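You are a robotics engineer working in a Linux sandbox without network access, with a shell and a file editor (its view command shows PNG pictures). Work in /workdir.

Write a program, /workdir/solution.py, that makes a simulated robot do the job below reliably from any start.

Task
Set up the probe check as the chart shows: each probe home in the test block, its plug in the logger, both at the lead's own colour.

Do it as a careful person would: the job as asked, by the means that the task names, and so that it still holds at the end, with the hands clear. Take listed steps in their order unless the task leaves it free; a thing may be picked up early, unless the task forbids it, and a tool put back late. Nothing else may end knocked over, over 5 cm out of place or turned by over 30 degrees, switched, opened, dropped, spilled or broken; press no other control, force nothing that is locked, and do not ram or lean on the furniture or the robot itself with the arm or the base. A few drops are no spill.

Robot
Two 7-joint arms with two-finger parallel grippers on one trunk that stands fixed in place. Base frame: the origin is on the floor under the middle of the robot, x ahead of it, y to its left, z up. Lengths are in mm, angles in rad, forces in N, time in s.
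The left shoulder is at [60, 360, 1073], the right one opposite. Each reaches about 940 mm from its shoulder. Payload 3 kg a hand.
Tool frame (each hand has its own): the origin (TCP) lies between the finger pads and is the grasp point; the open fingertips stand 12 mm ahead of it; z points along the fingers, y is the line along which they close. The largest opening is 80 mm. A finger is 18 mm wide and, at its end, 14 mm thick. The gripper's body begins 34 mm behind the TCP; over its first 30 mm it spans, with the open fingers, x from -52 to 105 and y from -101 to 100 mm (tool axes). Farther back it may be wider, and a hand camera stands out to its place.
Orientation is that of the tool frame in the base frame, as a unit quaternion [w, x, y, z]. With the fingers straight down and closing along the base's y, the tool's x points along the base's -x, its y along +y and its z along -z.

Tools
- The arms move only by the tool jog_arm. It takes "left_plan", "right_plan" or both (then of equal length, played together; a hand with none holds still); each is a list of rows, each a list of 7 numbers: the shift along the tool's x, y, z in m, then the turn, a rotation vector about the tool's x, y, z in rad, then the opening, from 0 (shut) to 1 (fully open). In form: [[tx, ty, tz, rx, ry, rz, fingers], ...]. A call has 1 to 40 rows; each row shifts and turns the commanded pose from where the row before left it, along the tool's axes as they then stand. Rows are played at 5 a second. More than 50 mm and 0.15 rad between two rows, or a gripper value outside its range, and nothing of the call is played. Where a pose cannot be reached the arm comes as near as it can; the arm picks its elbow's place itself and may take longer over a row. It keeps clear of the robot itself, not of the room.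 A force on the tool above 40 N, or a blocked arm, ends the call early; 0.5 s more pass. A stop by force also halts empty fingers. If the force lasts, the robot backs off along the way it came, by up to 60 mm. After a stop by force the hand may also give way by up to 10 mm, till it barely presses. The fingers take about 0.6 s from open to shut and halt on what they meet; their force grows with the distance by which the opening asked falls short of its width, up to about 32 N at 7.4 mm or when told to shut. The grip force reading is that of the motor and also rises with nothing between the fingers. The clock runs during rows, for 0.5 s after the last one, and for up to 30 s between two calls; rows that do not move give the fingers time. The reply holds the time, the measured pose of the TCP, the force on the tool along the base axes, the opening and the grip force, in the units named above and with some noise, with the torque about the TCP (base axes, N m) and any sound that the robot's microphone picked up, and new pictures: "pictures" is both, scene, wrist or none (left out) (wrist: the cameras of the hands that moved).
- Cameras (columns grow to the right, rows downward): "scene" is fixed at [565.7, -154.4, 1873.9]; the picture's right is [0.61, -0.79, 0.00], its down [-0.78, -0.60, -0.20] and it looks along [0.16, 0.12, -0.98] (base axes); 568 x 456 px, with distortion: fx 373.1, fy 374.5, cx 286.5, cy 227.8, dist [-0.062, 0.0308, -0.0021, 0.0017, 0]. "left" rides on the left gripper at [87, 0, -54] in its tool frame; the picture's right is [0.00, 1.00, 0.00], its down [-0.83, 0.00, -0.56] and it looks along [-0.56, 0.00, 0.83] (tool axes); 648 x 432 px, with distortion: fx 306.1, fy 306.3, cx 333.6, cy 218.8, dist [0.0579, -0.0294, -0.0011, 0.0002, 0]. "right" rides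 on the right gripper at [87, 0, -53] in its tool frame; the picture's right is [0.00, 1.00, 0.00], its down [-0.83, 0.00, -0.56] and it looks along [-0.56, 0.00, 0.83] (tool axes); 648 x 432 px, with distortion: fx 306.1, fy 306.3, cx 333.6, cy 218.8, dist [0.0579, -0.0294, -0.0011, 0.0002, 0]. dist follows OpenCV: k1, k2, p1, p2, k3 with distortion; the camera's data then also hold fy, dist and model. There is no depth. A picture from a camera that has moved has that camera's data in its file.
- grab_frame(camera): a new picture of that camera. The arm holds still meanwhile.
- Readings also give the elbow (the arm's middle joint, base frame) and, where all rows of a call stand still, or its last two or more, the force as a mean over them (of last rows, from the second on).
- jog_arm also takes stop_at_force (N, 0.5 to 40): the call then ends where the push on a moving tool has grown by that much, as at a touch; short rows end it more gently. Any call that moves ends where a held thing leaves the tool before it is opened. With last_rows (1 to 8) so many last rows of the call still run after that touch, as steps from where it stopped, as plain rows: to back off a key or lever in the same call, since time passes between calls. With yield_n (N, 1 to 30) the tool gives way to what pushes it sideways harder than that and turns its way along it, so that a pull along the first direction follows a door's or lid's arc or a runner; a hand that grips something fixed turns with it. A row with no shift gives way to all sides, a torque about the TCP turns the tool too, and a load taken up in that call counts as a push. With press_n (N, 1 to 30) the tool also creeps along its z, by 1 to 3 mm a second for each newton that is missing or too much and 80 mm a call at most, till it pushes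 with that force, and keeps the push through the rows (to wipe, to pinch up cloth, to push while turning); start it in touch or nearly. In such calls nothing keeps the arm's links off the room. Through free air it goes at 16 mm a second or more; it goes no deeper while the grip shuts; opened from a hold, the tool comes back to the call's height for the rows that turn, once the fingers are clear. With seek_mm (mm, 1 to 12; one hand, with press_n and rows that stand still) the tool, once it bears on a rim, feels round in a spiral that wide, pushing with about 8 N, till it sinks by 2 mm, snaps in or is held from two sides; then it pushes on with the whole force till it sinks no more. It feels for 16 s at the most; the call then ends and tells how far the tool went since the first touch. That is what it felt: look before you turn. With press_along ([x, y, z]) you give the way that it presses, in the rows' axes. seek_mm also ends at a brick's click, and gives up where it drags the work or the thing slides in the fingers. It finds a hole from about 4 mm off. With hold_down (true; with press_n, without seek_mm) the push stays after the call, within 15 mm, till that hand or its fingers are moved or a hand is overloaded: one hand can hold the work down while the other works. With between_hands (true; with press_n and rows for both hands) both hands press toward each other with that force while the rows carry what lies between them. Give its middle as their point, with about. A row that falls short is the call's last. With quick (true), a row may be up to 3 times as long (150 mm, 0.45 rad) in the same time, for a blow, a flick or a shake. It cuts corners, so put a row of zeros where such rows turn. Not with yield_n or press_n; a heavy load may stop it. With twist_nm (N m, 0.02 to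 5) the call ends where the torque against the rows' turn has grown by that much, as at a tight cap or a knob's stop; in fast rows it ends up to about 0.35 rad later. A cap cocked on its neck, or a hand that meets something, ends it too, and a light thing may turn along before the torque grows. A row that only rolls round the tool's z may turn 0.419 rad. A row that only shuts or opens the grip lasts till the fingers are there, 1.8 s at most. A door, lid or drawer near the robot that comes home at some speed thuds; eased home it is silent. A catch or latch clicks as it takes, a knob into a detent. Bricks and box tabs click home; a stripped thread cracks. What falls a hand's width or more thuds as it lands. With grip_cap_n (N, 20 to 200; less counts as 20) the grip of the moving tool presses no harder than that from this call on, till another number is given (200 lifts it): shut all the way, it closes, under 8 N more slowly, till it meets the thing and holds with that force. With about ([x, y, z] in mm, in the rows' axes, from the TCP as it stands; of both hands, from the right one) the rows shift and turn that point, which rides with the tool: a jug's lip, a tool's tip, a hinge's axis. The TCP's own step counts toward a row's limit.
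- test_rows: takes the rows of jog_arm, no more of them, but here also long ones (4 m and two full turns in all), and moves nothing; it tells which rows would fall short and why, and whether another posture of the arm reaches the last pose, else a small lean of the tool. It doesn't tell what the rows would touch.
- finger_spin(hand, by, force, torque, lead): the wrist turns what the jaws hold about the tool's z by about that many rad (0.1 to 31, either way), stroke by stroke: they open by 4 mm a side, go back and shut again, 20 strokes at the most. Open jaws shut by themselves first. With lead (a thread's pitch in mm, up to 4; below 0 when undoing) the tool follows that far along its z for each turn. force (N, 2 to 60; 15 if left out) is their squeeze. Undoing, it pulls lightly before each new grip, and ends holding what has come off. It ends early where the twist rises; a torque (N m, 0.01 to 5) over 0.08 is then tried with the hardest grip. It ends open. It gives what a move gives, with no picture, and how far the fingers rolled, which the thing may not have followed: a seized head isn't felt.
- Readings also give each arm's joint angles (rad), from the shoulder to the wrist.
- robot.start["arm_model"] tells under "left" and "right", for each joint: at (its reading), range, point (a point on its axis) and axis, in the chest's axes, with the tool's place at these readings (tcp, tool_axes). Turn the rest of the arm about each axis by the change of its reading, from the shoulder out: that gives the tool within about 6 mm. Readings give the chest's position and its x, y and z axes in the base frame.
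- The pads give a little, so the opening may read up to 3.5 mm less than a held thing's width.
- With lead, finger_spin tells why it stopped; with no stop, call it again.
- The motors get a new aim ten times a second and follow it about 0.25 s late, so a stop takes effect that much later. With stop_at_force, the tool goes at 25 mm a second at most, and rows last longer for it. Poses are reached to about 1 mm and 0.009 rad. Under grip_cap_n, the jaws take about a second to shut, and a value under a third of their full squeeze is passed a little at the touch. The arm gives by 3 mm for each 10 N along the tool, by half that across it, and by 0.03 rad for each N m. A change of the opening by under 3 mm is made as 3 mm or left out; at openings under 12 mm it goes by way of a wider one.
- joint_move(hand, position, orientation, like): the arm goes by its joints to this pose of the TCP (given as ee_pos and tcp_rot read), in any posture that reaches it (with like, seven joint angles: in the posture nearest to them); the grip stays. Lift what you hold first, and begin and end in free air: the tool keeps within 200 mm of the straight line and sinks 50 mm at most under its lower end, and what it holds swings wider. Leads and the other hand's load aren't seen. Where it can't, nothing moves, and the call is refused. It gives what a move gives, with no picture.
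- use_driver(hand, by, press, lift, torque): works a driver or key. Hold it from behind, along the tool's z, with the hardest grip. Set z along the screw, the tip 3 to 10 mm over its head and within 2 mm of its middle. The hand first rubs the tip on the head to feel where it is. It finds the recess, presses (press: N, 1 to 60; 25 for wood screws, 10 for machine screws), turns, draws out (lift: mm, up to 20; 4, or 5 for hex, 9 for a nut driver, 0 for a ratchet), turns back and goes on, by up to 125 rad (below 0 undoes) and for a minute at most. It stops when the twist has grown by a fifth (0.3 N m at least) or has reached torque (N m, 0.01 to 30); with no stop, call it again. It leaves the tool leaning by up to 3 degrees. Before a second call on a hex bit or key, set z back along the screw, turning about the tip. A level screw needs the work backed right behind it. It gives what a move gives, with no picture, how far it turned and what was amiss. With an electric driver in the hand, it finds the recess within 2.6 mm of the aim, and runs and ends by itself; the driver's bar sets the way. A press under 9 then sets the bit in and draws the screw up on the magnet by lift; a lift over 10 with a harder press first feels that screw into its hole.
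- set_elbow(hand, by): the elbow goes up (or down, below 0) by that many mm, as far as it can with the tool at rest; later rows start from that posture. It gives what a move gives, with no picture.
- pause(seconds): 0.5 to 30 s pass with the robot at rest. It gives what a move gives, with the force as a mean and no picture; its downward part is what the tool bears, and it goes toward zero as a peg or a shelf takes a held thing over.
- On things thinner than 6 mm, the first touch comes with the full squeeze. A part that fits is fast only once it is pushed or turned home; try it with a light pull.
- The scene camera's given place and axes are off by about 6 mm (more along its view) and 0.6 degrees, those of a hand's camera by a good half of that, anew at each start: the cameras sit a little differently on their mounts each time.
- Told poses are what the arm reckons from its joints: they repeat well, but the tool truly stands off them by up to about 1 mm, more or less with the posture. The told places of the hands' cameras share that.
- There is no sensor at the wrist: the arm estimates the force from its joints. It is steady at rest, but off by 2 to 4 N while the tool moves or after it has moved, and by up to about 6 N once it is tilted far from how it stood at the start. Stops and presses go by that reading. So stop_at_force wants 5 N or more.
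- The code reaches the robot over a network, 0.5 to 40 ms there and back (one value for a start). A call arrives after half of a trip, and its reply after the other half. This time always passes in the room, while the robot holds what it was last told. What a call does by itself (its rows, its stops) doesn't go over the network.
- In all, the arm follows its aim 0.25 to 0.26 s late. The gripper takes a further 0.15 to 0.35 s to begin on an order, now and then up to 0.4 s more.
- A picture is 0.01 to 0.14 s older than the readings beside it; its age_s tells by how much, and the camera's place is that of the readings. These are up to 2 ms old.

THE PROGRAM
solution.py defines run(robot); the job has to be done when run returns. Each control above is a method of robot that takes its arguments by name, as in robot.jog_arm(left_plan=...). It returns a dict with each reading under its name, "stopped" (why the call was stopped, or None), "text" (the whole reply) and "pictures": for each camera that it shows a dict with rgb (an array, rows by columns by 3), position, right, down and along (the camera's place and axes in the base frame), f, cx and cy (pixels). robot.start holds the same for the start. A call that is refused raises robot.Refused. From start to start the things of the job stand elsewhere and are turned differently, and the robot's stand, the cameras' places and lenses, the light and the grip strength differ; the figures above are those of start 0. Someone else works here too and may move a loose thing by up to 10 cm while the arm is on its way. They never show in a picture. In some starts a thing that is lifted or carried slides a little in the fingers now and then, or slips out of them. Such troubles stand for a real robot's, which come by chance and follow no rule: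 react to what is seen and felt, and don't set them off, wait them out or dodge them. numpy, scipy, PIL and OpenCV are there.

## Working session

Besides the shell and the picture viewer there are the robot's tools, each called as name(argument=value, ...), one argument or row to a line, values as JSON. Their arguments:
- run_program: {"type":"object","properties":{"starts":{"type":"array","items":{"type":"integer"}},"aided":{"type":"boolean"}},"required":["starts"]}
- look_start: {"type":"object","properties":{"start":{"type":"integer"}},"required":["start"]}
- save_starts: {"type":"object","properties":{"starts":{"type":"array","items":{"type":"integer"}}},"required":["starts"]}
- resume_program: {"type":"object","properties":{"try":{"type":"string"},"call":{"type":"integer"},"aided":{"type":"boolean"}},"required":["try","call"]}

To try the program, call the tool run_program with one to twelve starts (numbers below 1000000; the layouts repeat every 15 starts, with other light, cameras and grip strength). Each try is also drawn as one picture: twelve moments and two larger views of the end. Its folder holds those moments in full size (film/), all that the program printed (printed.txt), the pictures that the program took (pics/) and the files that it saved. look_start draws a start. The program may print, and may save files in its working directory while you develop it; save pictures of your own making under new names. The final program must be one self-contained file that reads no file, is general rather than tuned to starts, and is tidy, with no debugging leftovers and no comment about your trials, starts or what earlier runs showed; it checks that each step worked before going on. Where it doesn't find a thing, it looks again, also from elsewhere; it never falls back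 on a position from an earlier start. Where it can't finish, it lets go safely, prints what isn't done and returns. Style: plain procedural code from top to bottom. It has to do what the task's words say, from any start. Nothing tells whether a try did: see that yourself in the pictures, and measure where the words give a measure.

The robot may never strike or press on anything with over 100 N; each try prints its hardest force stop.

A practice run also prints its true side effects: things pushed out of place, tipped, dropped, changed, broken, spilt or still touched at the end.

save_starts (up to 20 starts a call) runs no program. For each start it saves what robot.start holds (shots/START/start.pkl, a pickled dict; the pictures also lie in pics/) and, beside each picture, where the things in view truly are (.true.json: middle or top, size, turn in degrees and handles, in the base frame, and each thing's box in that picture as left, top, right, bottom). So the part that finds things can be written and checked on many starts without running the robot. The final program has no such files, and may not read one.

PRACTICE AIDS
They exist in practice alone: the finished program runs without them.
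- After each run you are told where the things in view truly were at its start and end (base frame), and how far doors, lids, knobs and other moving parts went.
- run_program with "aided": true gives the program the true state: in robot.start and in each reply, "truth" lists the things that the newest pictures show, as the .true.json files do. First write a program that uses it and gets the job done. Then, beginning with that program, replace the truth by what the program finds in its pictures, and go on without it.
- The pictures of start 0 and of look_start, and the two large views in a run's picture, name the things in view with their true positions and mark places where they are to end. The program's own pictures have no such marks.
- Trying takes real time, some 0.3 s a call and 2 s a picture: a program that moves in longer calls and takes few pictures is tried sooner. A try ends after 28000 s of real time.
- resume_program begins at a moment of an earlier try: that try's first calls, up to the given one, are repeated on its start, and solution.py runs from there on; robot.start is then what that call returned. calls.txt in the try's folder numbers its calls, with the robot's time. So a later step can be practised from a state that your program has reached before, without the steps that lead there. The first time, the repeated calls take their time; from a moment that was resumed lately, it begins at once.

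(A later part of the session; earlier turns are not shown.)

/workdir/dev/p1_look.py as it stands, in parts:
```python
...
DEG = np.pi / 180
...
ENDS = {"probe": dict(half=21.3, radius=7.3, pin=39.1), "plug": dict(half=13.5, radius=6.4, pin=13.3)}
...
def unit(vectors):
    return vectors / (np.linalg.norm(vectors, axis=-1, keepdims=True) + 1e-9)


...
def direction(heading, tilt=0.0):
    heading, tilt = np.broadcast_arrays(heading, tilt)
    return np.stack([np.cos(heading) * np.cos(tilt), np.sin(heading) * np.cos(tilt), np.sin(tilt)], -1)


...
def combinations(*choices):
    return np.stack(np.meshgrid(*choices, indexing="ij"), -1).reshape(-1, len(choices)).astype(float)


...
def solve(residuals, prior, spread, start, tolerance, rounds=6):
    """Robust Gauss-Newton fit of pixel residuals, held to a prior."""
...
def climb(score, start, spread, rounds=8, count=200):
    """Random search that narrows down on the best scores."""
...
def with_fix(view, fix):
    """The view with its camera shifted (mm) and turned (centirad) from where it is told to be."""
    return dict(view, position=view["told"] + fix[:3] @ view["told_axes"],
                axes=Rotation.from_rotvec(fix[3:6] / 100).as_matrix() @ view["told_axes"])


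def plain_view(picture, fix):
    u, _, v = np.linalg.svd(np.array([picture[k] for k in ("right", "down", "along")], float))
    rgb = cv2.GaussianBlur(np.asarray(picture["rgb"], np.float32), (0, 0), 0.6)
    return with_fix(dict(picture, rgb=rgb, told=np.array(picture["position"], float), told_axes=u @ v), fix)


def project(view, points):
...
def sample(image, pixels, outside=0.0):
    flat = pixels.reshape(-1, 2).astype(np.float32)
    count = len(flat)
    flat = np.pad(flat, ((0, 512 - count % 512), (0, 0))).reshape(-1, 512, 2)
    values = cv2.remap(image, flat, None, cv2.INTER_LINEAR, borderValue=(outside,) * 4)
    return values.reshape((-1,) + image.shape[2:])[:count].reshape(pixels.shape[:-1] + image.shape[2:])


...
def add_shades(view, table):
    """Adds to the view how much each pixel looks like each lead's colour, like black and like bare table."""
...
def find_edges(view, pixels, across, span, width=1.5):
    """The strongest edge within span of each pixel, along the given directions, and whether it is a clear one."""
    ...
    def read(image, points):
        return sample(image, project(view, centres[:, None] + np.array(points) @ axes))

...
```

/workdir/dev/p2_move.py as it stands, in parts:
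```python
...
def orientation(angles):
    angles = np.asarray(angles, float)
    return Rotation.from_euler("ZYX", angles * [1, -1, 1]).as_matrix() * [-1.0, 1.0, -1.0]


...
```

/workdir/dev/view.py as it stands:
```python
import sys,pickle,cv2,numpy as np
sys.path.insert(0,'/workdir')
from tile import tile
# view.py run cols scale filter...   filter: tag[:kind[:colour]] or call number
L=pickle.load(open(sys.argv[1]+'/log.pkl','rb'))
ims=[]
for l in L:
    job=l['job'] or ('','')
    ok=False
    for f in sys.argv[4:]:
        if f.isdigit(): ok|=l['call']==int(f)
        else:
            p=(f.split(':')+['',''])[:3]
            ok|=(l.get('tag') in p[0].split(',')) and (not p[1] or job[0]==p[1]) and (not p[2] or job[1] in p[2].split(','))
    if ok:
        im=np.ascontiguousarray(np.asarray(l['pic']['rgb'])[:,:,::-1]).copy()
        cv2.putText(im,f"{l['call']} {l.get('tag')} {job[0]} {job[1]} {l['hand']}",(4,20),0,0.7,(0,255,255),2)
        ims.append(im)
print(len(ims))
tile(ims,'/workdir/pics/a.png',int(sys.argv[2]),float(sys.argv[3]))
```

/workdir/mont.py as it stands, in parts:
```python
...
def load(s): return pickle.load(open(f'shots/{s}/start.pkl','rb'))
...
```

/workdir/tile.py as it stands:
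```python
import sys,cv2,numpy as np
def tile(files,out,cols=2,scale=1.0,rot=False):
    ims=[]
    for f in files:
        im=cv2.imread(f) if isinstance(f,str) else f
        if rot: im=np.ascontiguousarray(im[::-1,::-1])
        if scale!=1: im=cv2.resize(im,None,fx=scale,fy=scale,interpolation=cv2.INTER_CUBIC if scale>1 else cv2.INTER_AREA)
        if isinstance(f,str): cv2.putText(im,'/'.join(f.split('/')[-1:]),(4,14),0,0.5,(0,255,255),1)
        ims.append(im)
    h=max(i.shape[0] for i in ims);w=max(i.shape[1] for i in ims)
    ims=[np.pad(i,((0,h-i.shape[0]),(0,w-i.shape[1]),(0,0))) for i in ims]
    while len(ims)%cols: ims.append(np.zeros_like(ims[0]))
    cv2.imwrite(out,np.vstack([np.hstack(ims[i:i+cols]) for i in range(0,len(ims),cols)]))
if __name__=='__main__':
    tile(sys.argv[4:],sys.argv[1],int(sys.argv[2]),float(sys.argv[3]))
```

```bash
cd /workdir && cat > dev/units.py <<'EOF'
import sys,pickle,numpy as np
np.set_printoptions(precision=1,suppress=True)
L=pickle.load(open(sys.argv[1]+'/log.pkl','rb'))
for l in L:
    if l.get('tag') in('near',):
        k=l['job'][0]; r=l['rows'][k]
        print(l['call'],l['job'],r[:3],round(r[3]*57.3,2), [(t['name'][:-6],t['centre'][0]) for t in l['truth'] if t['name'].endswith(k) and abs(t['centre'][2]-r[2])<2])
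EOF
python dev/units.py runs/011_start1; python dev/units.py runs/011_start8; python dev/view.py runs/011_start1 3 0.75 search:plug
```

```text
29 ('probe', 'orange') [669.3  -0.4 761.8] 0.07 []
46 ('plug', 'orange') [752.4 -10.1 819.5] -1.15 []
65 ('probe', 'green') [669.7   0.3 762. ] -0.02 [('green', 614.0)]
81 ('plug', 'green') [752.9  -9.8 819.8] -1.25 [('gree', 718.0)]
102 ('probe', 'yellow') [669.6  -0.4 761.5] 0.02 [('green', 663.0), ('yellow', 614.0)]
119 ('plug', 'yellow') [752.8 -10.  819.5] -1.18 [('gree', 742.0), ('yello', 718.0)]
137 ('probe', 'purple') [669.8   0.2 762.3] 0.16 [('green', 663.0), ('yellow', 663.0)]
152 ('plug', 'purple') [752.9  -9.6 820. ] -1.32 [('gree', 742.0)]
174 ('probe', 'brown') [669.7  -0.2 761.7] 0.09 [('green', 663.0), ('yellow', 663.0)]
192 ('plug', 'brown') [755.3 -12.3 819.7] 0.06 [('gree', 744.0)]
209 ('probe', 'red') [670.7  -0.1 762.1] -0.11 [('red', 616.0), ('green', 663.0), ('yellow', 663.0)]
227 ('plug', 'red') [755.7 -12.  819.8] 0.2 [('re', 721.0), ('gree', 744.0)]
246 ('probe', 'blue') [669.9   0.4 761.9] 0.13 [('red', 662.0), ('blue', 614.0), ('green', 664.0), ('yellow', 665.0)]
263 ('plug', 'blue') [755.7 -12.1 819.6] 0.17 [('re', 743.0), ('blu', 719.0), ('gree', 744.0)]
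285 ('probe', 'white') [672.3   0.7 762.7] -0.82 [('red', 664.0), ('blue', 667.0), ('green', 666.0), ('yellow', 666.0), ('white', 615.0)]
302 ('plug', 'white') [756.5 -11.4 820.4] -0.2 [('re', 744.0), ('blu', 740.0), ('gree', 744.0)]
29 ('probe', 'orange') [679.8 -16.6 762.1] 1.33 []
47 ('plug', 'orange') [766.9  14.2 820.1] 0.51 []
66 ('probe', 'green') [681.5 -16.6 762.8] 1.19 [('green', 626.0)]
83 ('plug', 'green') [768.9  13.4 820.6] 0.99 [('gree', 732.0)]
104 ('probe', 'purple') [682.7 -15.7 763. ] 0.6 [('green', 675.0)]
122 ('plug', 'purple') [769.2  13.5 821.1] 0.92 [('gree', 757.0)]
141 ('probe', 'yellow') [692.3 -16.2 762.1] 3.7 [('green', 683.0), ('yellow', 636.0)]
158 ('plug', 'yellow') [769.3  12.1 820. ] 1.43 [('gree', 757.0), ('yello', 736.0)]
173 ('probe', 'red') [693.2 -16.3 762.7] 4.09 [('red', 629.0), ('green', 683.0), ('yellow', 685.0)]
191 ('plug', 'red') [770.2  13.  820.6] 1.34 [('re', 727.0), ('gree', 757.0)]
213 ('probe', 'brown') [701.7 -14.8 762.2] 1.02 [('red', 679.0), ('green', 695.0), ('yellow', 695.0)]
231 ('plug', 'brown') [769.2  12.5 820. ] 1.34 [('re', 751.0), ('gree', 758.0)]
251 ('probe', 'blue') [703.7 -14.4 762.3] 1.2 [('red', 679.0), ('blue', 648.0), ('green', 697.0), ('yellow', 697.0)]
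269 ('plug', 'blue') [769.5  12.8 819.7] 1.58 [('re', 751.0), ('blu', 734.0), ('gree', 758.0)]
289 ('probe', 'white') [706.6 -13.4 762.9] 0.43 [('red', 683.0), ('blue', 698.0), ('green', 699.0), ('yellow', 699.0), ('white', 649.0)]
307 ('plug', 'white') [770.7  13.2 820.9] 1.24 [('re', 752.0), ('blu', 756.0), ('gree', 758.0), ('whit', 731.0)]
8
```

View /workdir/pics/a.png

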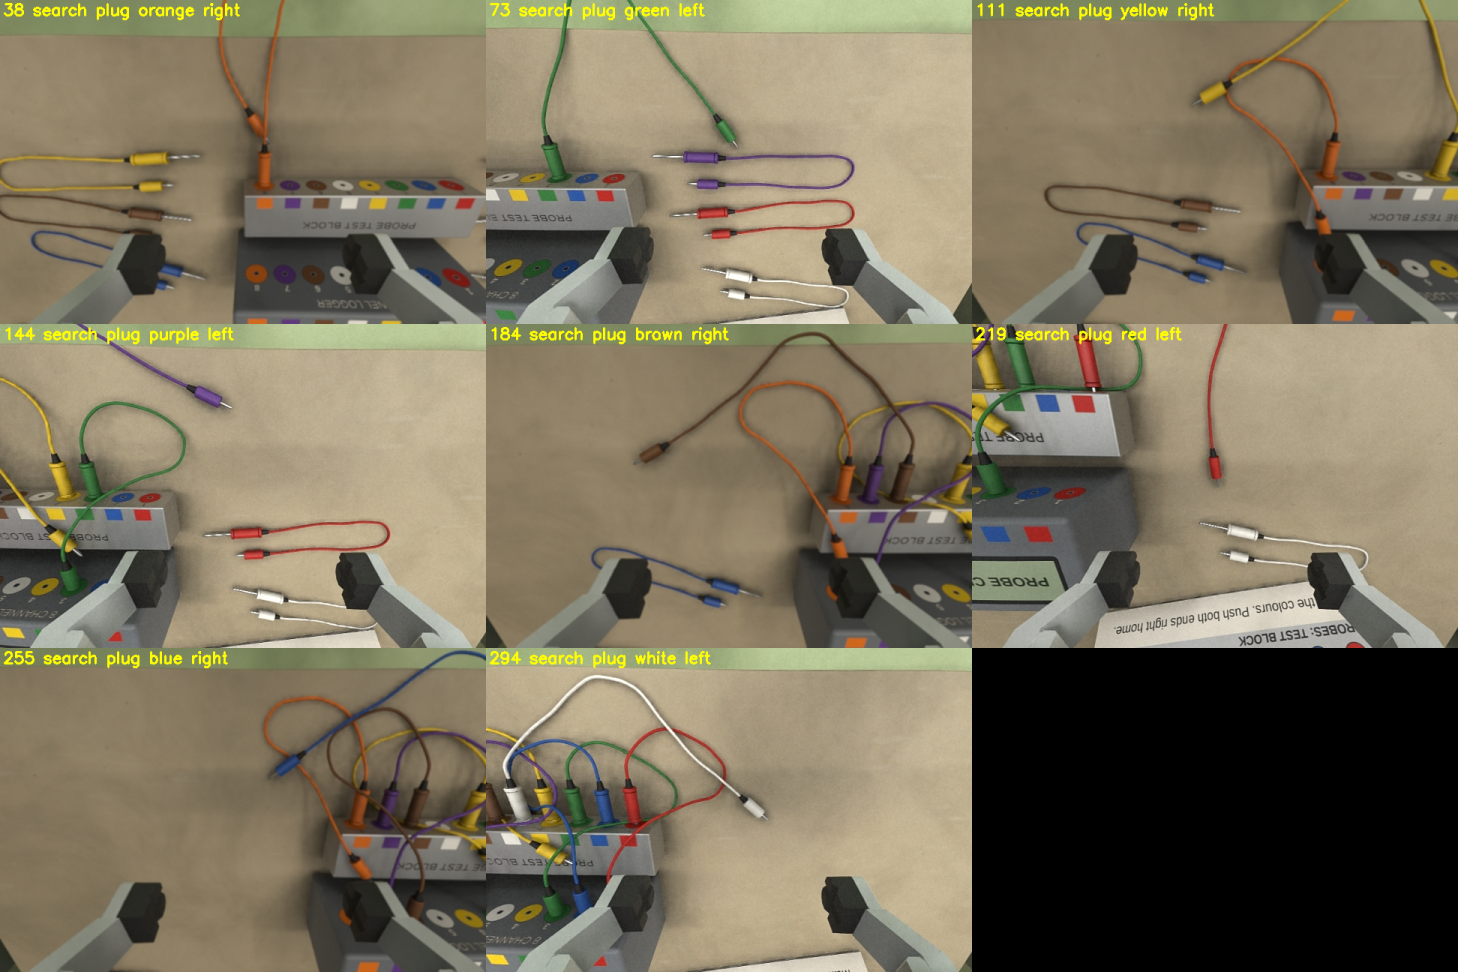

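```bash
cd /workdir && cat > dev/crop.py <<'EOF'
import sys,pickle,cv2,numpy as np
sys.path.insert(0,'/workdir')
from tile import tile
ims=[]
for run in sys.argv[3:]:
  for l in pickle.load(open(run+'/log.pkl','rb')):
    if l.get('tag') in sys.argv[2].split(',') and l['job'][0]==sys.argv[1]:
        im=np.asarray(l['pic']['rgb'])[:,:,::-1]; cx=int(l['pic']['cx'])
        im=cv2.resize(np.ascontiguousarray(im[245:415,cx-45:cx+45]),None,fx=2.2,fy=2.2,interpolation=cv2.INTER_CUBIC)
        cv2.putText(im,f"{l['call']} {l.get('tag')}",(4,14),0,0.5,(0,255,255),1)
        ims.append(im)
tile(ims,'/workdir/pics/a.png',8,1)
EOF
python dev/crop.py plug lifted,high,near runs/011_start1
```

```text
(no output)
```

View /workdir/pics/a.png

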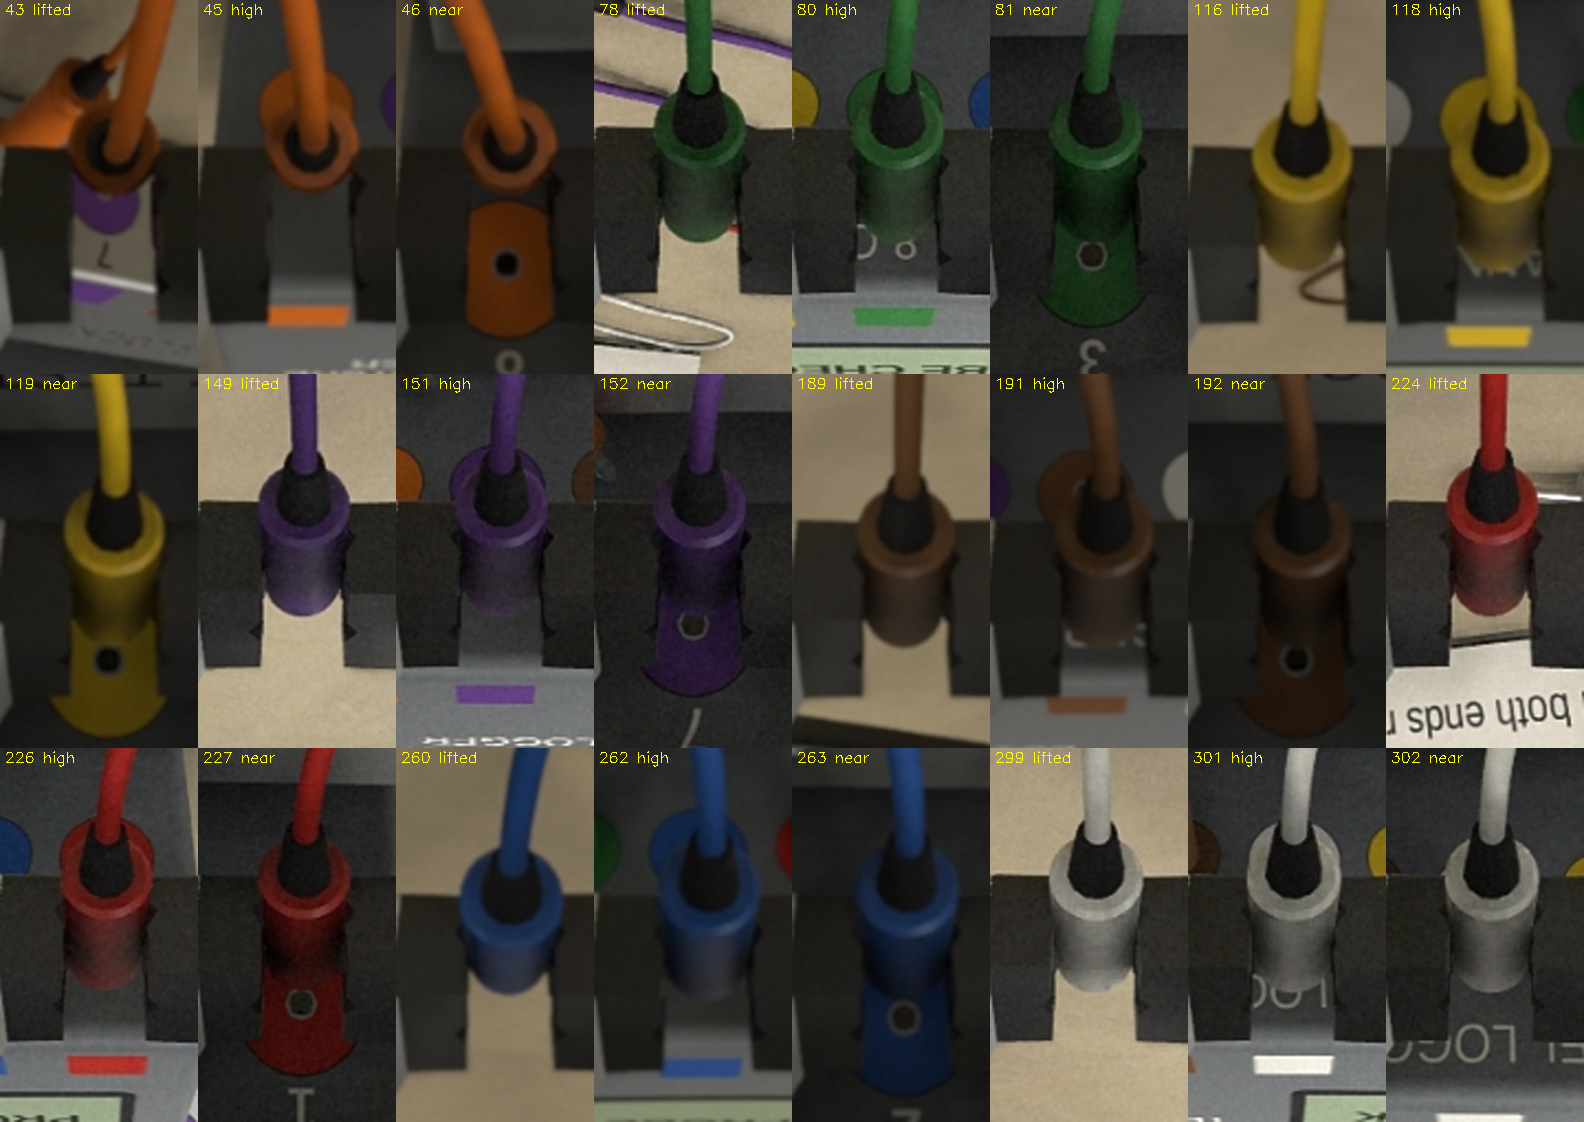

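```bash
cd /workdir && sed -i 's/im\[245:415,/im[235:425,/; s/fx=2.2,fy=2.2/fx=2.1,fy=2.1/' dev/crop.py && python dev/crop.py probe lifted,high,near runs/011_start8
```

```text
(no output)
```

View /workdir/pics/a.png

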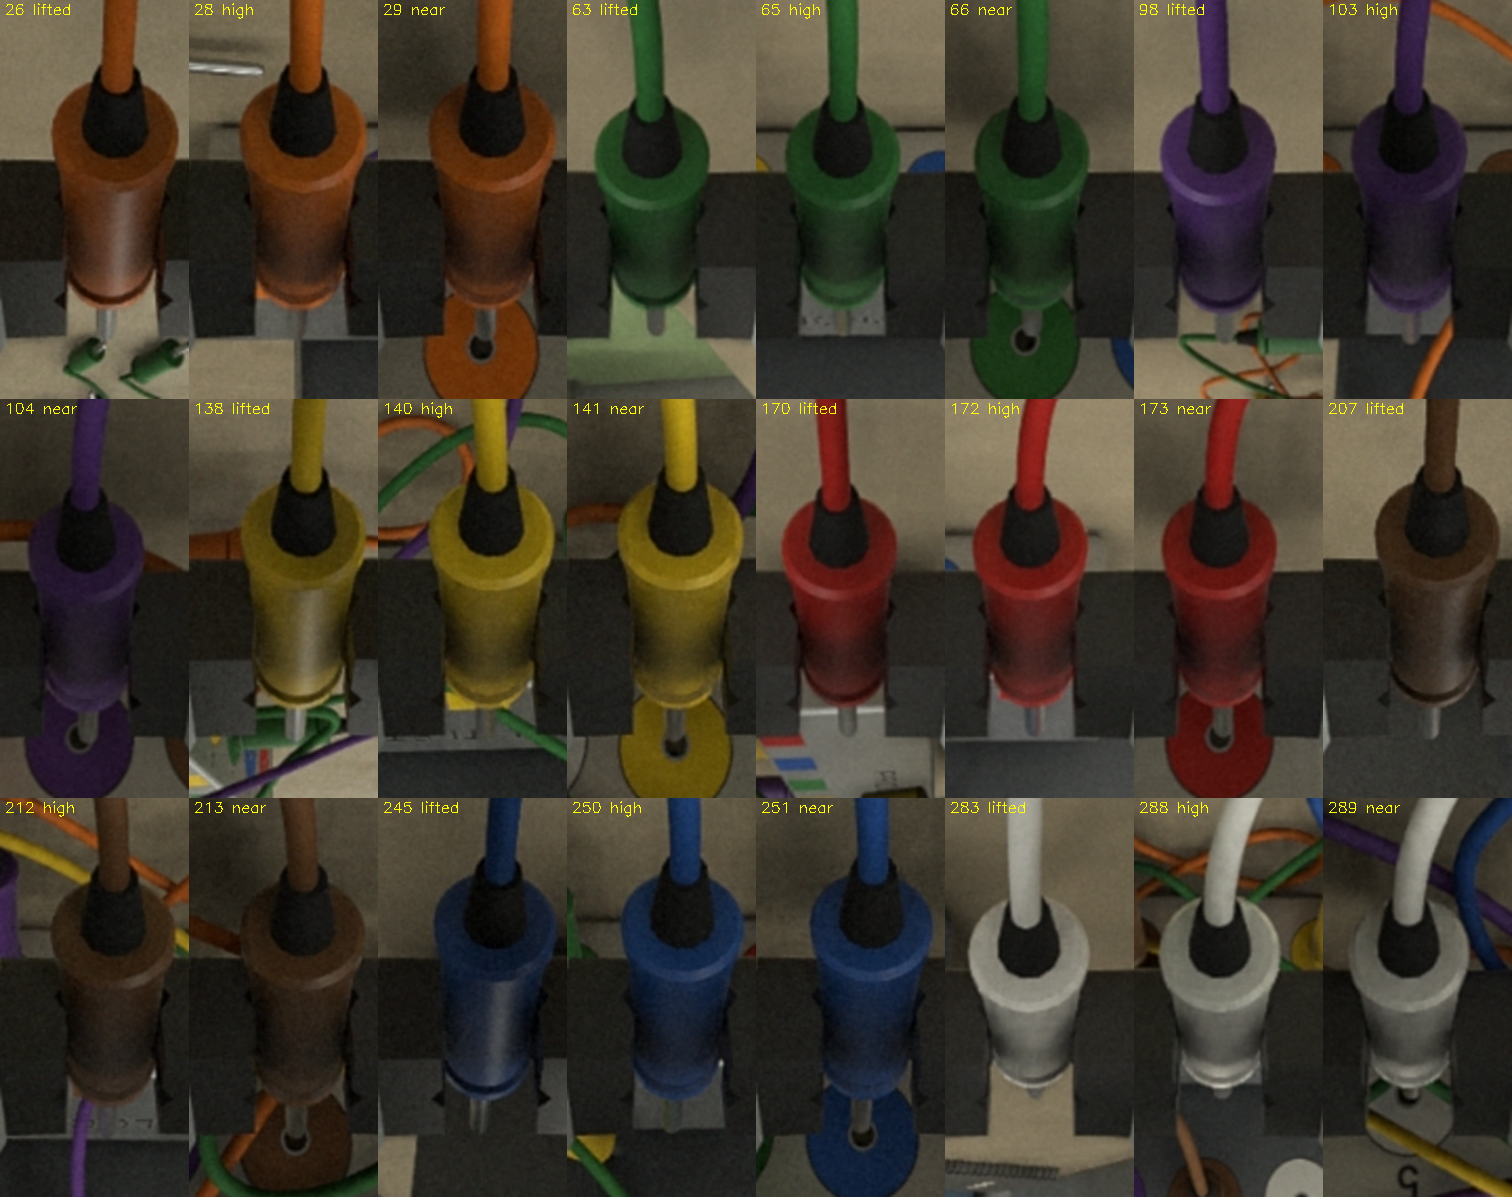

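```bash
cd /workdir && cat > dev/h1.py <<'EOF'
import sys,pickle,time
src=open('/workdir/dev/p1_look.py').read()+open('/workdir/dev/p2_move.py').read()
exec(src)
sys.path.insert(0,'/workdir')
from tile import tile
np.set_printoptions(precision=2,suppress=True,linewidth=200)

def end_outline(kind):
    """Rows of (station, radius, angle from the side that faces the camera, runs lengthwise, group)."""
    half, radius, pin = (ENDS[kind][k] for k in ("half", "radius", "pin"))
    marks = [(-half, 4.0, a, 0, 0) for a in np.linspace(-95, 95, 13)]
    marks += [(-half - 10.3 * t, 4.0 - 1.5 * t, a, 1, 1) for t in (0.25, 0.45, 0.65, 0.85) for a in (-108, 108)]
    marks += [(-half - 10.3, 1.75, a, 0, 2) for a in (-40, -20, 0, 20, 40)]
    marks += [(0.9 - half, radius, s * a, 0, 3) for a in np.linspace(85, 140, 7) for s in (-1, 1)]
    marks += [(half - (1.8 if kind == "probe" else 0.8), radius, a, 0, 4) for a in np.linspace(-55, 55, 13)]
    if kind == "probe":
        marks += [(half + pin - d, 1.7, a, 1, 5) for d in (4, 7, 10, 13) for a in (-88, 88)]
        marks += [(half + pin - 1.0, 1.5, a, 0, 6) for a in (-30, 0, 30)]
    return np.array(marks) * [1, 1, DEG, 1, 1]

def outline_pixels(view, marks, poses):
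    centres, along = poses[:, None, :3], direction(poses[:, 3], poses[:, 4])[:, None]
    side = unit(np.cross(along, view["position"] - centres))
    top = np.cross(side, along)
    station, radius, angle, lengthwise = (marks[:, i, None] for i in range(4))
    out = np.cos(angle) * top + np.sin(angle) * side
    points = centres + station * along + radius * out
    tangents = np.where(lengthwise, along - 0.146 * out * (station < 0), np.cross(along, out))
    pixels = project(view, points)
    across = unit(project(view, points + 0.2 * tangents) - pixels)[..., ::-1] * [1, -1]
    return pixels, across * np.sign(np.sum((project(view, points + 0.2 * out) - pixels) * across, -1))[..., None]

def outline_score(view, marks, poses, gap=1.5):
    pixels, across = outline_pixels(view, marks, poses)
    inner, outer = sample(view["soft"], pixels - gap * across), sample(view["soft"], pixels + gap * across)
    step = np.linalg.norm(outer - inner, axis=-1)
    step = np.where(marks[:, 4] < 2, np.maximum((outer - inner).max(-1), 0), step)
    return (step / (step + 1.0)).mean(1)

def fit_held(view, kind, guess, wide=True):
    marks = end_outline(kind)
    along = direction(guess[3], guess[4]); top = direction(guess[3], guess[4] + np.pi/2); side=np.cross(top,along)
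    def poses(x):
        return guess + np.c_[x[:, :3] @ [along, side, top], x[:, 3:]]
    x = np.zeros(5)
    if wide:
        trials = combinations(np.arange(-9, 9.1, 3), [0], np.arange(-6, 6.1, 0.75), [0], np.arange(-24, 18.1, 2) * DEG)
        x = trials[np.argmax(outline_score(view, marks, poses(trials), 2.5) - 0.0002*np.abs(trials[:,4])/DEG)]
    x, score = climb(lambda x: outline_score(view, marks, poses(x)), x, [1.5, 0.3, 0.5, 0.015, 0.03])
    for span in (2.5, 1.8):
        pixels, across = (v[0] for v in outline_pixels(view, marks, poses(x[None])))
        found, clear = find_edges(dict(soft=view["rgb"]/10), pixels, across, span)
        res = lambda x: np.sum((outline_pixels(view, marks, poses(x[None]))[0][0] - found) * across, 1) * clear
        x = solve(lambda x: 4*res(x), np.zeros(5), [4, 0.5, 3, 0.03, 0.15], x, 2.0, 4)
    return x, poses(x[None])[0], score, res(x), clear, marks

if __name__=='__main__':
    kind=sys.argv[1]; ims=[]; R={}
    for run in sys.argv[2:]:
      for l in pickle.load(open(run+'/log.pkl','rb')):
        if l.get('tag') in('lifted','high','near') and l['job'][0]==kind:
            view=add_shades(plain_view(l['pic'],l['fix']),l['table'])
            axes=orientation(l['pose'][1]); c=l['pose'][0]+axes@l['held'][0]; a=axes@l['held'][1]
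            guess=np.r_[c,np.arctan2(a[1],a[0]),np.arcsin(a[2])]
            t=time.time()
            x,pose,score,res,clear,marks=fit_held(view,kind,guess)
            d=direction(pose[3],pose[4]); tip=pose[:3]+d*(ENDS[kind]['half']+ENDS[kind]['pin']); tip0=c+a*(ENDS[kind]['half']+ENDS[kind]['pin'])
            top = direction(guess[3], guess[4] + np.pi/2); side=np.cross(top,a)
            print(l['call'],l['hand'][0],l['job'][1][:3],l['tag'][:4],x[:3],x[3:]/DEG,'tip',np.array([side,top])@(tip-tip0),round(score,2),np.array([res[(marks[:,4]==g)&clear].mean() if ((marks[:,4]==g)&clear).any() else 0 for g in range(7)]).round(1),(clear&(abs(res)<0.6)).mean().round(2))
            im=np.asarray(l['pic']['rgb'])[:,:,::-1]; cx=int(l['pic']['cx']); Z=2.1
            im=cv2.resize(np.ascontiguousarray(im[235:425,cx-45:cx+45]),None,fx=Z,fy=Z,interpolation=cv2.INTER_CUBIC)
            im=(255*(im/255.)**0.7).astype(np.uint8)
            for p,ok in zip(outline_pixels(view,marks,pose[None])[0][0],clear&(abs(res)<0.6)):
                q=((p-[cx-45,235]+0.5)*Z-0.5).round().astype(int); cv2.circle(im,tuple(map(int,q)),1,(0,255,0) if ok else (0,0,255),-1)
            cv2.putText(im,f"{l['call']} {l.get('tag')}",(4,14),0,0.5,(0,255,255),1); ims.append(im)
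    tile(ims[:24],'/workdir/pics/a.png',8,1); print(time.time()-t)
EOF
python dev/h1.py plug runs/011_start1; python dev/h1.py probe runs/011_start8
```

```text
43 r ora lift [ 3.39 -0.63  5.15] [-0.79 -9.58] tip [-0.99  0.69] 0.62 [-0.2 -0.3  0.4  1.   0.2  0.   0. ] 0.36
45 r ora high [-3.23 -0.14 -4.8 ] [  0.27 -24.82] tip [ -0.02 -16.05] 0.64 [ 0.3  0.2 -0.3 -0.1 -0.1  0.   0. ] 0.74
46 r ora near [-3.26  0.17 -4.66] [  1.72 -24.94] tip [  0.9  -15.96] 0.71 [ 0.4 -0.5 -0.4 -0.1 -0.2  0.   0. ] 0.74
78 l gre lift [-3.05  0.41 -0.05] [0.27 0.48] tip [0.53 0.18] 0.81 [ 0.2  0.1 -0.4 -0.2 -0.1  0.   0. ] 0.98
80 l gre high [-0.5   0.81 -1.32] [0.17 1.69] tip [ 0.89 -0.53] 0.65 [ 0.  -0.6  0.   0.2  0.   0.   0. ] 0.68
81 l gre near [-3.41  0.42 -0.11] [0.31 0.63] tip [0.57 0.18] 0.66 [ 0.2  0.1 -0.2 -0.  -0.1  0.   0. ] 0.89
116 r yel lift [-0.97 -0.4  -1.05] [0.05 0.7 ] tip [-0.38 -0.72] 0.8 [ 0.2  0.1 -1.  -0.3 -0.   0.   0. ] 0.79
118 r yel high [-1.94  0.32 -0.33] [1.03 0.73] tip [0.8  0.01] 0.73 [ 0.4  0.1 -0.7 -0.3 -0.   0.   0. ] 0.66
119 r yel near [-3.01 -0.42 -0.23] [0.1  0.01] tip [-0.37 -0.23] 0.74 [ 0.4  0.3 -0.6 -0.3 -0.2  0.   0. ] 0.75
149 l pur lift [-2.44  0.07  0.46] [-0.06 -0.77] tip [0.04 0.1 ] 0.82 [ 0.3  0.1 -0.4 -0.1 -0.   0.   0. ] 0.98
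151 l pur high [ 2.03  0.36 -2.15] [-1.65 -1.98] tip [-0.41 -3.07] 0.6 [-0.1 -0.8  1.3  0.  -0.   0.   0. ] 0.47
152 l pur near [-2.74  0.6   0.69] [ 0.46 -0.4 ] tip [0.82 0.51] 0.6 [ 0.2 -0.3 -0.   0.2  0.2  0.   0. ] 0.83
189 r bro lift [-1.18 -0.53 -0.25] [0.05 0.45] tip [-0.51 -0.03] 0.77 [ 0.2  0.2 -0.4 -0.2 -0.   0.   0. ] 0.92
191 r bro high [-1.59  0.04 -0.29] [0.79 1.01] tip [0.41 0.18] 0.6 [ 0.3  0.  -0.5 -0.3 -0.3  0.   0. ] 0.72
192 r bro near [-1.71 -0.2   0.01] [0.15 0.59] tip [-0.13  0.29] 0.59 [ 0.2  0.2 -0.2 -0.2 -0.1  0.   0. ] 0.85
224 l red lift [-2.6   0.45  0.34] [-0.28  0.27] tip [0.32 0.47] 0.84 [ 0.2  0.1 -0.7 -0.1 -0.   0.   0. ] 0.91
226 l red high [-3.44  0.52  0.75] [-0.24 -0.04] tip [0.41 0.73] 0.69 [ 0.3  0.1 -0.5 -0.1 -0.1  0.   0. ] 0.87
227 l red near [-2.32  0.3  -0.41] [-0.05  0.22] tip [ 0.28 -0.31] 0.7 [ 0.2  0.1 -0.2 -0.2 -0.1  0.   0. ] 0.94
260 r blu lift [-4.08 -0.39  1.54] [ 0.18 -8.59] tip [-0.31 -2.46] 0.78 [ 0.2  0.2 -0.3 -0.2 -0.   0.   0. ] 0.98
262 r blu high [-4.8   0.3   1.74] [ 0.04 -3.5 ] tip [0.32 0.1 ] 0.62 [ 0.3  0.4 -0.5 -0.2 -0.1  0.   0. ] 0.81
263 r blu near [-3.26  0.02  0.7 ] [ 0.01 -3.14] tip [ 0.02 -0.76] 0.66 [ 0.2 -0.1 -0.3 -0.2 -0.2  0.   0. ] 0.79
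299 l whi lift [-4.79  0.23  0.56] [-0.25 -0.08] tip [0.12 0.52] 0.79 [ 0.3 -0.1 -0.4 -0.1 -0.   0.   0. ] 0.91
301 l whi high [-0.68  0.29 -0.62] [-0.8   3.14] tip [-0.08  0.85] 0.76 [ 0.4 -0.7 -0.2 -0.1 -0.8  0.   0. ] 0.42
302 l whi near [-4.74  0.65  0.47] [0.32 0.42] tip [0.8  0.67] 0.72 [ 0.3 -0.3 -0.4 -0.3 -0.1  0.   0. ] 0.75
0.23515963554382324
26 r ora lift [-3.02  0.3   0.07] [-0.33 -0.64] tip [-0.05 -0.61] 0.8 [ 0.3  0.2 -0.8 -0.2 -0.2  0.3  0.8] 0.78
28 r ora high [-3.43  0.37  0.25] [ 0.27 -0.62] tip [ 0.65 -0.41] 0.74 [ 0.2  0.2 -0.7 -0.2 -0.3 -0.6  0.3] 0.73
29 r ora near [-2.5  -0.08 -0.2 ] [0.02 0.13] tip [-0.06 -0.07] 0.74 [ 0.1  0.2 -0.4 -0.5  0.1 -0.7 -0.6] 0.61
63 l gre lift [-1.25  0.1   1.24] [ 0.19 -0.79] tip [0.3  0.41] 0.79 [ 0.1  0.4 -0.7 -0.2  0.2 -0.5 -0.3] 0.77
65 l gre high [-0.12  1.2   1.08] [-0.69 -0.87] tip [0.48 0.17] 0.66 [ 0.2  0.1 -0.4 -0.3  0.   0.1 -1.3] 0.75
66 l gre near [1.61 1.32 0.74] [-0.25  0.24] tip [1.06 0.99] 0.63 [ 0.1 -0.4 -0.2 -0.8  0.2 -0.6 -0.9] 0.52
98 l pur lift [-2.95  0.34  1.23] [0.55 0.41] tip [0.91 1.67] 0.77 [ 0.1  0.4 -0.5 -0.2  0.3 -0.3 -0.3] 0.86
103 l pur high [8.4  0.98 0.24] [-0.83 10.62] tip [ 0.12 11.38] 0.56 [ 0.  -1.1 -1.   0.1 -0.2  0.  -0.7] 0.3
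104 l pur near [-1.57  0.52  1.03] [-1.41  1.04] tip [-0.97  2.12] 0.62 [ 0.   0.1  0.  -0.3  0.4  0.7 -1.5] 0.55
138 r yel lift [-1.24  0.24  0.18] [-0.15  0.95] tip [0.08 1.18] 0.79 [ 0.2 -0.1 -0.9 -0.2 -0.  -0.6 -1.2] 0.61
140 r yel high [-2.94  0.17  0.21] [ 0.15 -0.51] tip [ 0.33 -0.32] 0.74 [ 0.3  0.3 -0.7 -0.2 -0.1 -0.3  1.2] 0.7
141 r yel near [-3.62 -0.04  0.89] [0.49 0.24] tip [0.48 1.15] 0.78 [ 0.3  0.4 -1.  -0.1 -0.  -0.4  0.4] 0.75
170 l red lift [-2.85  0.5   1.34] [0.86 0.06] tip [1.41 1.41] 0.79 [ 0.1  0.3 -1.1 -0.2  0.3 -0.6 -0.2] 0.72
172 l red high [-2.38  0.97  1.45] [-0.01  0.48] tip [0.96 1.95] 0.75 [ 0.2 -0.1 -1.  -0.2  0.3  0.3 -0.7] 0.8
173 l red near [0.78 1.18 0.21] [0.39 1.61] tip [1.6 1.9] 0.67 [ 0.  -0.6 -0.   0.   0.1 -0.5 -0.8] 0.61
207 r bro lift [-2.48  0.46  0.41] [ 0.34 -0.78] tip [ 0.81 -0.41] 0.75 [ 0.2  0.2 -0.3 -0.2 -0.3  0.2 -2.4] 0.8
212 r bro high [-2.46 -0.23  0.52] [-0.31 -0.09] tip [-0.56  0.42] 0.68 [ 0.2  0.2 -0.9 -0.3  0.2  0.2 -1.2] 0.59
213 r bro near [-3.5   0.43  0.87] [0.37 0.03] tip [0.81 0.9 ] 0.68 [ 0.3  0.6 -1.  -0.1  0.  -1.   0.3] 0.7
245 r blu lift [-1.63  0.11  0.17] [-1.23 -0.49] tip [-1.18 -0.35] 0.74 [ 0.3  0.2 -0.3 -0.2 -0.1 -0.1  0.5] 0.86
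250 r blu high [-2.57 -0.07  0.59] [-0.17  0.41] tip [-0.25  1.02] 0.72 [ 0.3  0.3 -1.  -0.1 -0.1 -0.4  0.2] 0.81
251 r blu near [-3.19  0.42  1.12] [-0.14  0.44] tip [0.27 1.58] 0.73 [ 0.3  0.4 -1.1 -0.  -0.1 -0.8  0.5] 0.75
283 l whi lift [-5.55  0.45  1.33] [ 0.42 -0.43] tip [0.9  0.87] 0.76 [ 0.2  0.3 -1.2 -0.2 -0.1 -0.4  0. ] 0.73
288 l whi high [-1.    0.96  0.75] [-0.04  1.37] tip [0.92 2.19] 0.72 [ 0.2 -0.7 -0.1  0.  -0.1 -0.5  0. ] 0.59
289 l whi near [-0.34  0.83  0.76] [-0.78  1.55] tip [0.01 2.39] 0.65 [-0.1 -0.8 -0.  -0.1  0.   0.2 -0.4] 0.48
0.2582418918609619
```

```bash
cd /workdir && cat > dev/h2.py <<'EOF'
exec(open('/workdir/dev/h1.py').read().split("if __name__")[0])
L=pickle.load(open('runs/011_start1/log.pkl','rb'))
print({k:v for k,v in L[20]['pic'].items() if k!='rgb'})
np.set_printoptions(precision=3,suppress=True,linewidth=200)
for l in L:
    if l['hand']=='right' and l.get('tag') in('lifted','high','near'):
        v=plain_view(l['pic'],np.zeros(6)); A=orientation(l['pose'][1])
        M=v['axes']@A
        if 'M0' not in dir(): M0=M
        print(l['call'],(v['position']-l['pose'][0])@A, Rotation.from_matrix(M@M0.T).as_rotvec()/DEG, l['pic'].get('age_s'))
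EOF
python dev/h2.py
```

```text
{'position': array([ 503.7, -112.3,  802.9]), 'right': array([ 0.,  1., -0.]), 'down': array([0.68, 0.  , 0.73]), 'along': array([ 0.73, -0.  , -0.68]), 'f': 306.1, 'cx': 333.6, 'cy': 218.8, 'fy': 306.3, 'dist': array([ 0.06, -0.03, -0.  ,  0.  ,  0.  ]), 'model': 'radial', 'age_s': 0.02}
26 [ 86.371   0.297 -53.339] [0. 0. 0.] 0.019
28 [ 87.007   0.5   -53.348] [ 0.057  0.034 -0.103] 0.044
29 [ 86.724   0.141 -53.551] [ 0.011  0.007 -0.057] 0.02
43 [ 86.496   0.676 -53.472] [-0.05   0.087 -0.08 ] 0.044
45 [ 87.31    0.175 -53.321] [ 0.089  0.046 -0.072] 0.029
46 [ 86.835   0.444 -53.475] [-0.053  0.125 -0.055] 0.046
96 [ 86.354   0.144 -53.254] [-0.057  0.061  0.009] 0.033
101 [ 87.265   0.1   -53.323] [ 0.043  0.02  -0.072] 0.034
102 [ 87.107   0.1   -53.597] [ 0.051  0.01  -0.056] 0.027
116 [ 87.075   0.037 -53.22 ] [ 0.083  0.043 -0.11 ] 0.047
118 [ 86.838   0.294 -53.633] [-0.091  0.005 -0.007] 0.037
119 [ 86.854  -0.005 -53.532] [-0.097  0.022 -0.014] 0.046
168 [ 86.443   0.297 -53.559] [-0.075  0.052 -0.165] 0.031
173 [ 86.984   0.28  -53.331] [-0.019  0.02  -0.063] 0.027
174 [ 86.935   0.057 -53.52 ] [-0.009  0.046 -0.114] 0.04
189 [ 86.829   0.031 -53.654] [-0.011  0.079 -0.093] 0.019
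191 [ 87.16    0.226 -53.473] [-0.015  0.025  0.015] 0.043
192 [ 86.813   0.08  -53.622] [ 0.005 -0.066 -0.012] 0.035
240 [ 86.6     0.377 -53.172] [-0.055  0.048 -0.044] 0.02
245 [ 86.692   0.524 -53.385] [-0.068  0.004 -0.111] 0.027
246 [ 86.945   0.113 -53.556] [-0.039  0.075 -0.076] 0.033
260 [ 87.162  -0.003 -53.667] [ 0.003  0.017 -0.094] 0.046
262 [ 87.039   0.703 -53.573] [ 0.032  0.017 -0.093] 0.022
263 [ 87.231   0.396 -53.299] [ 0.016  0.049 -0.06 ] 0.048
```

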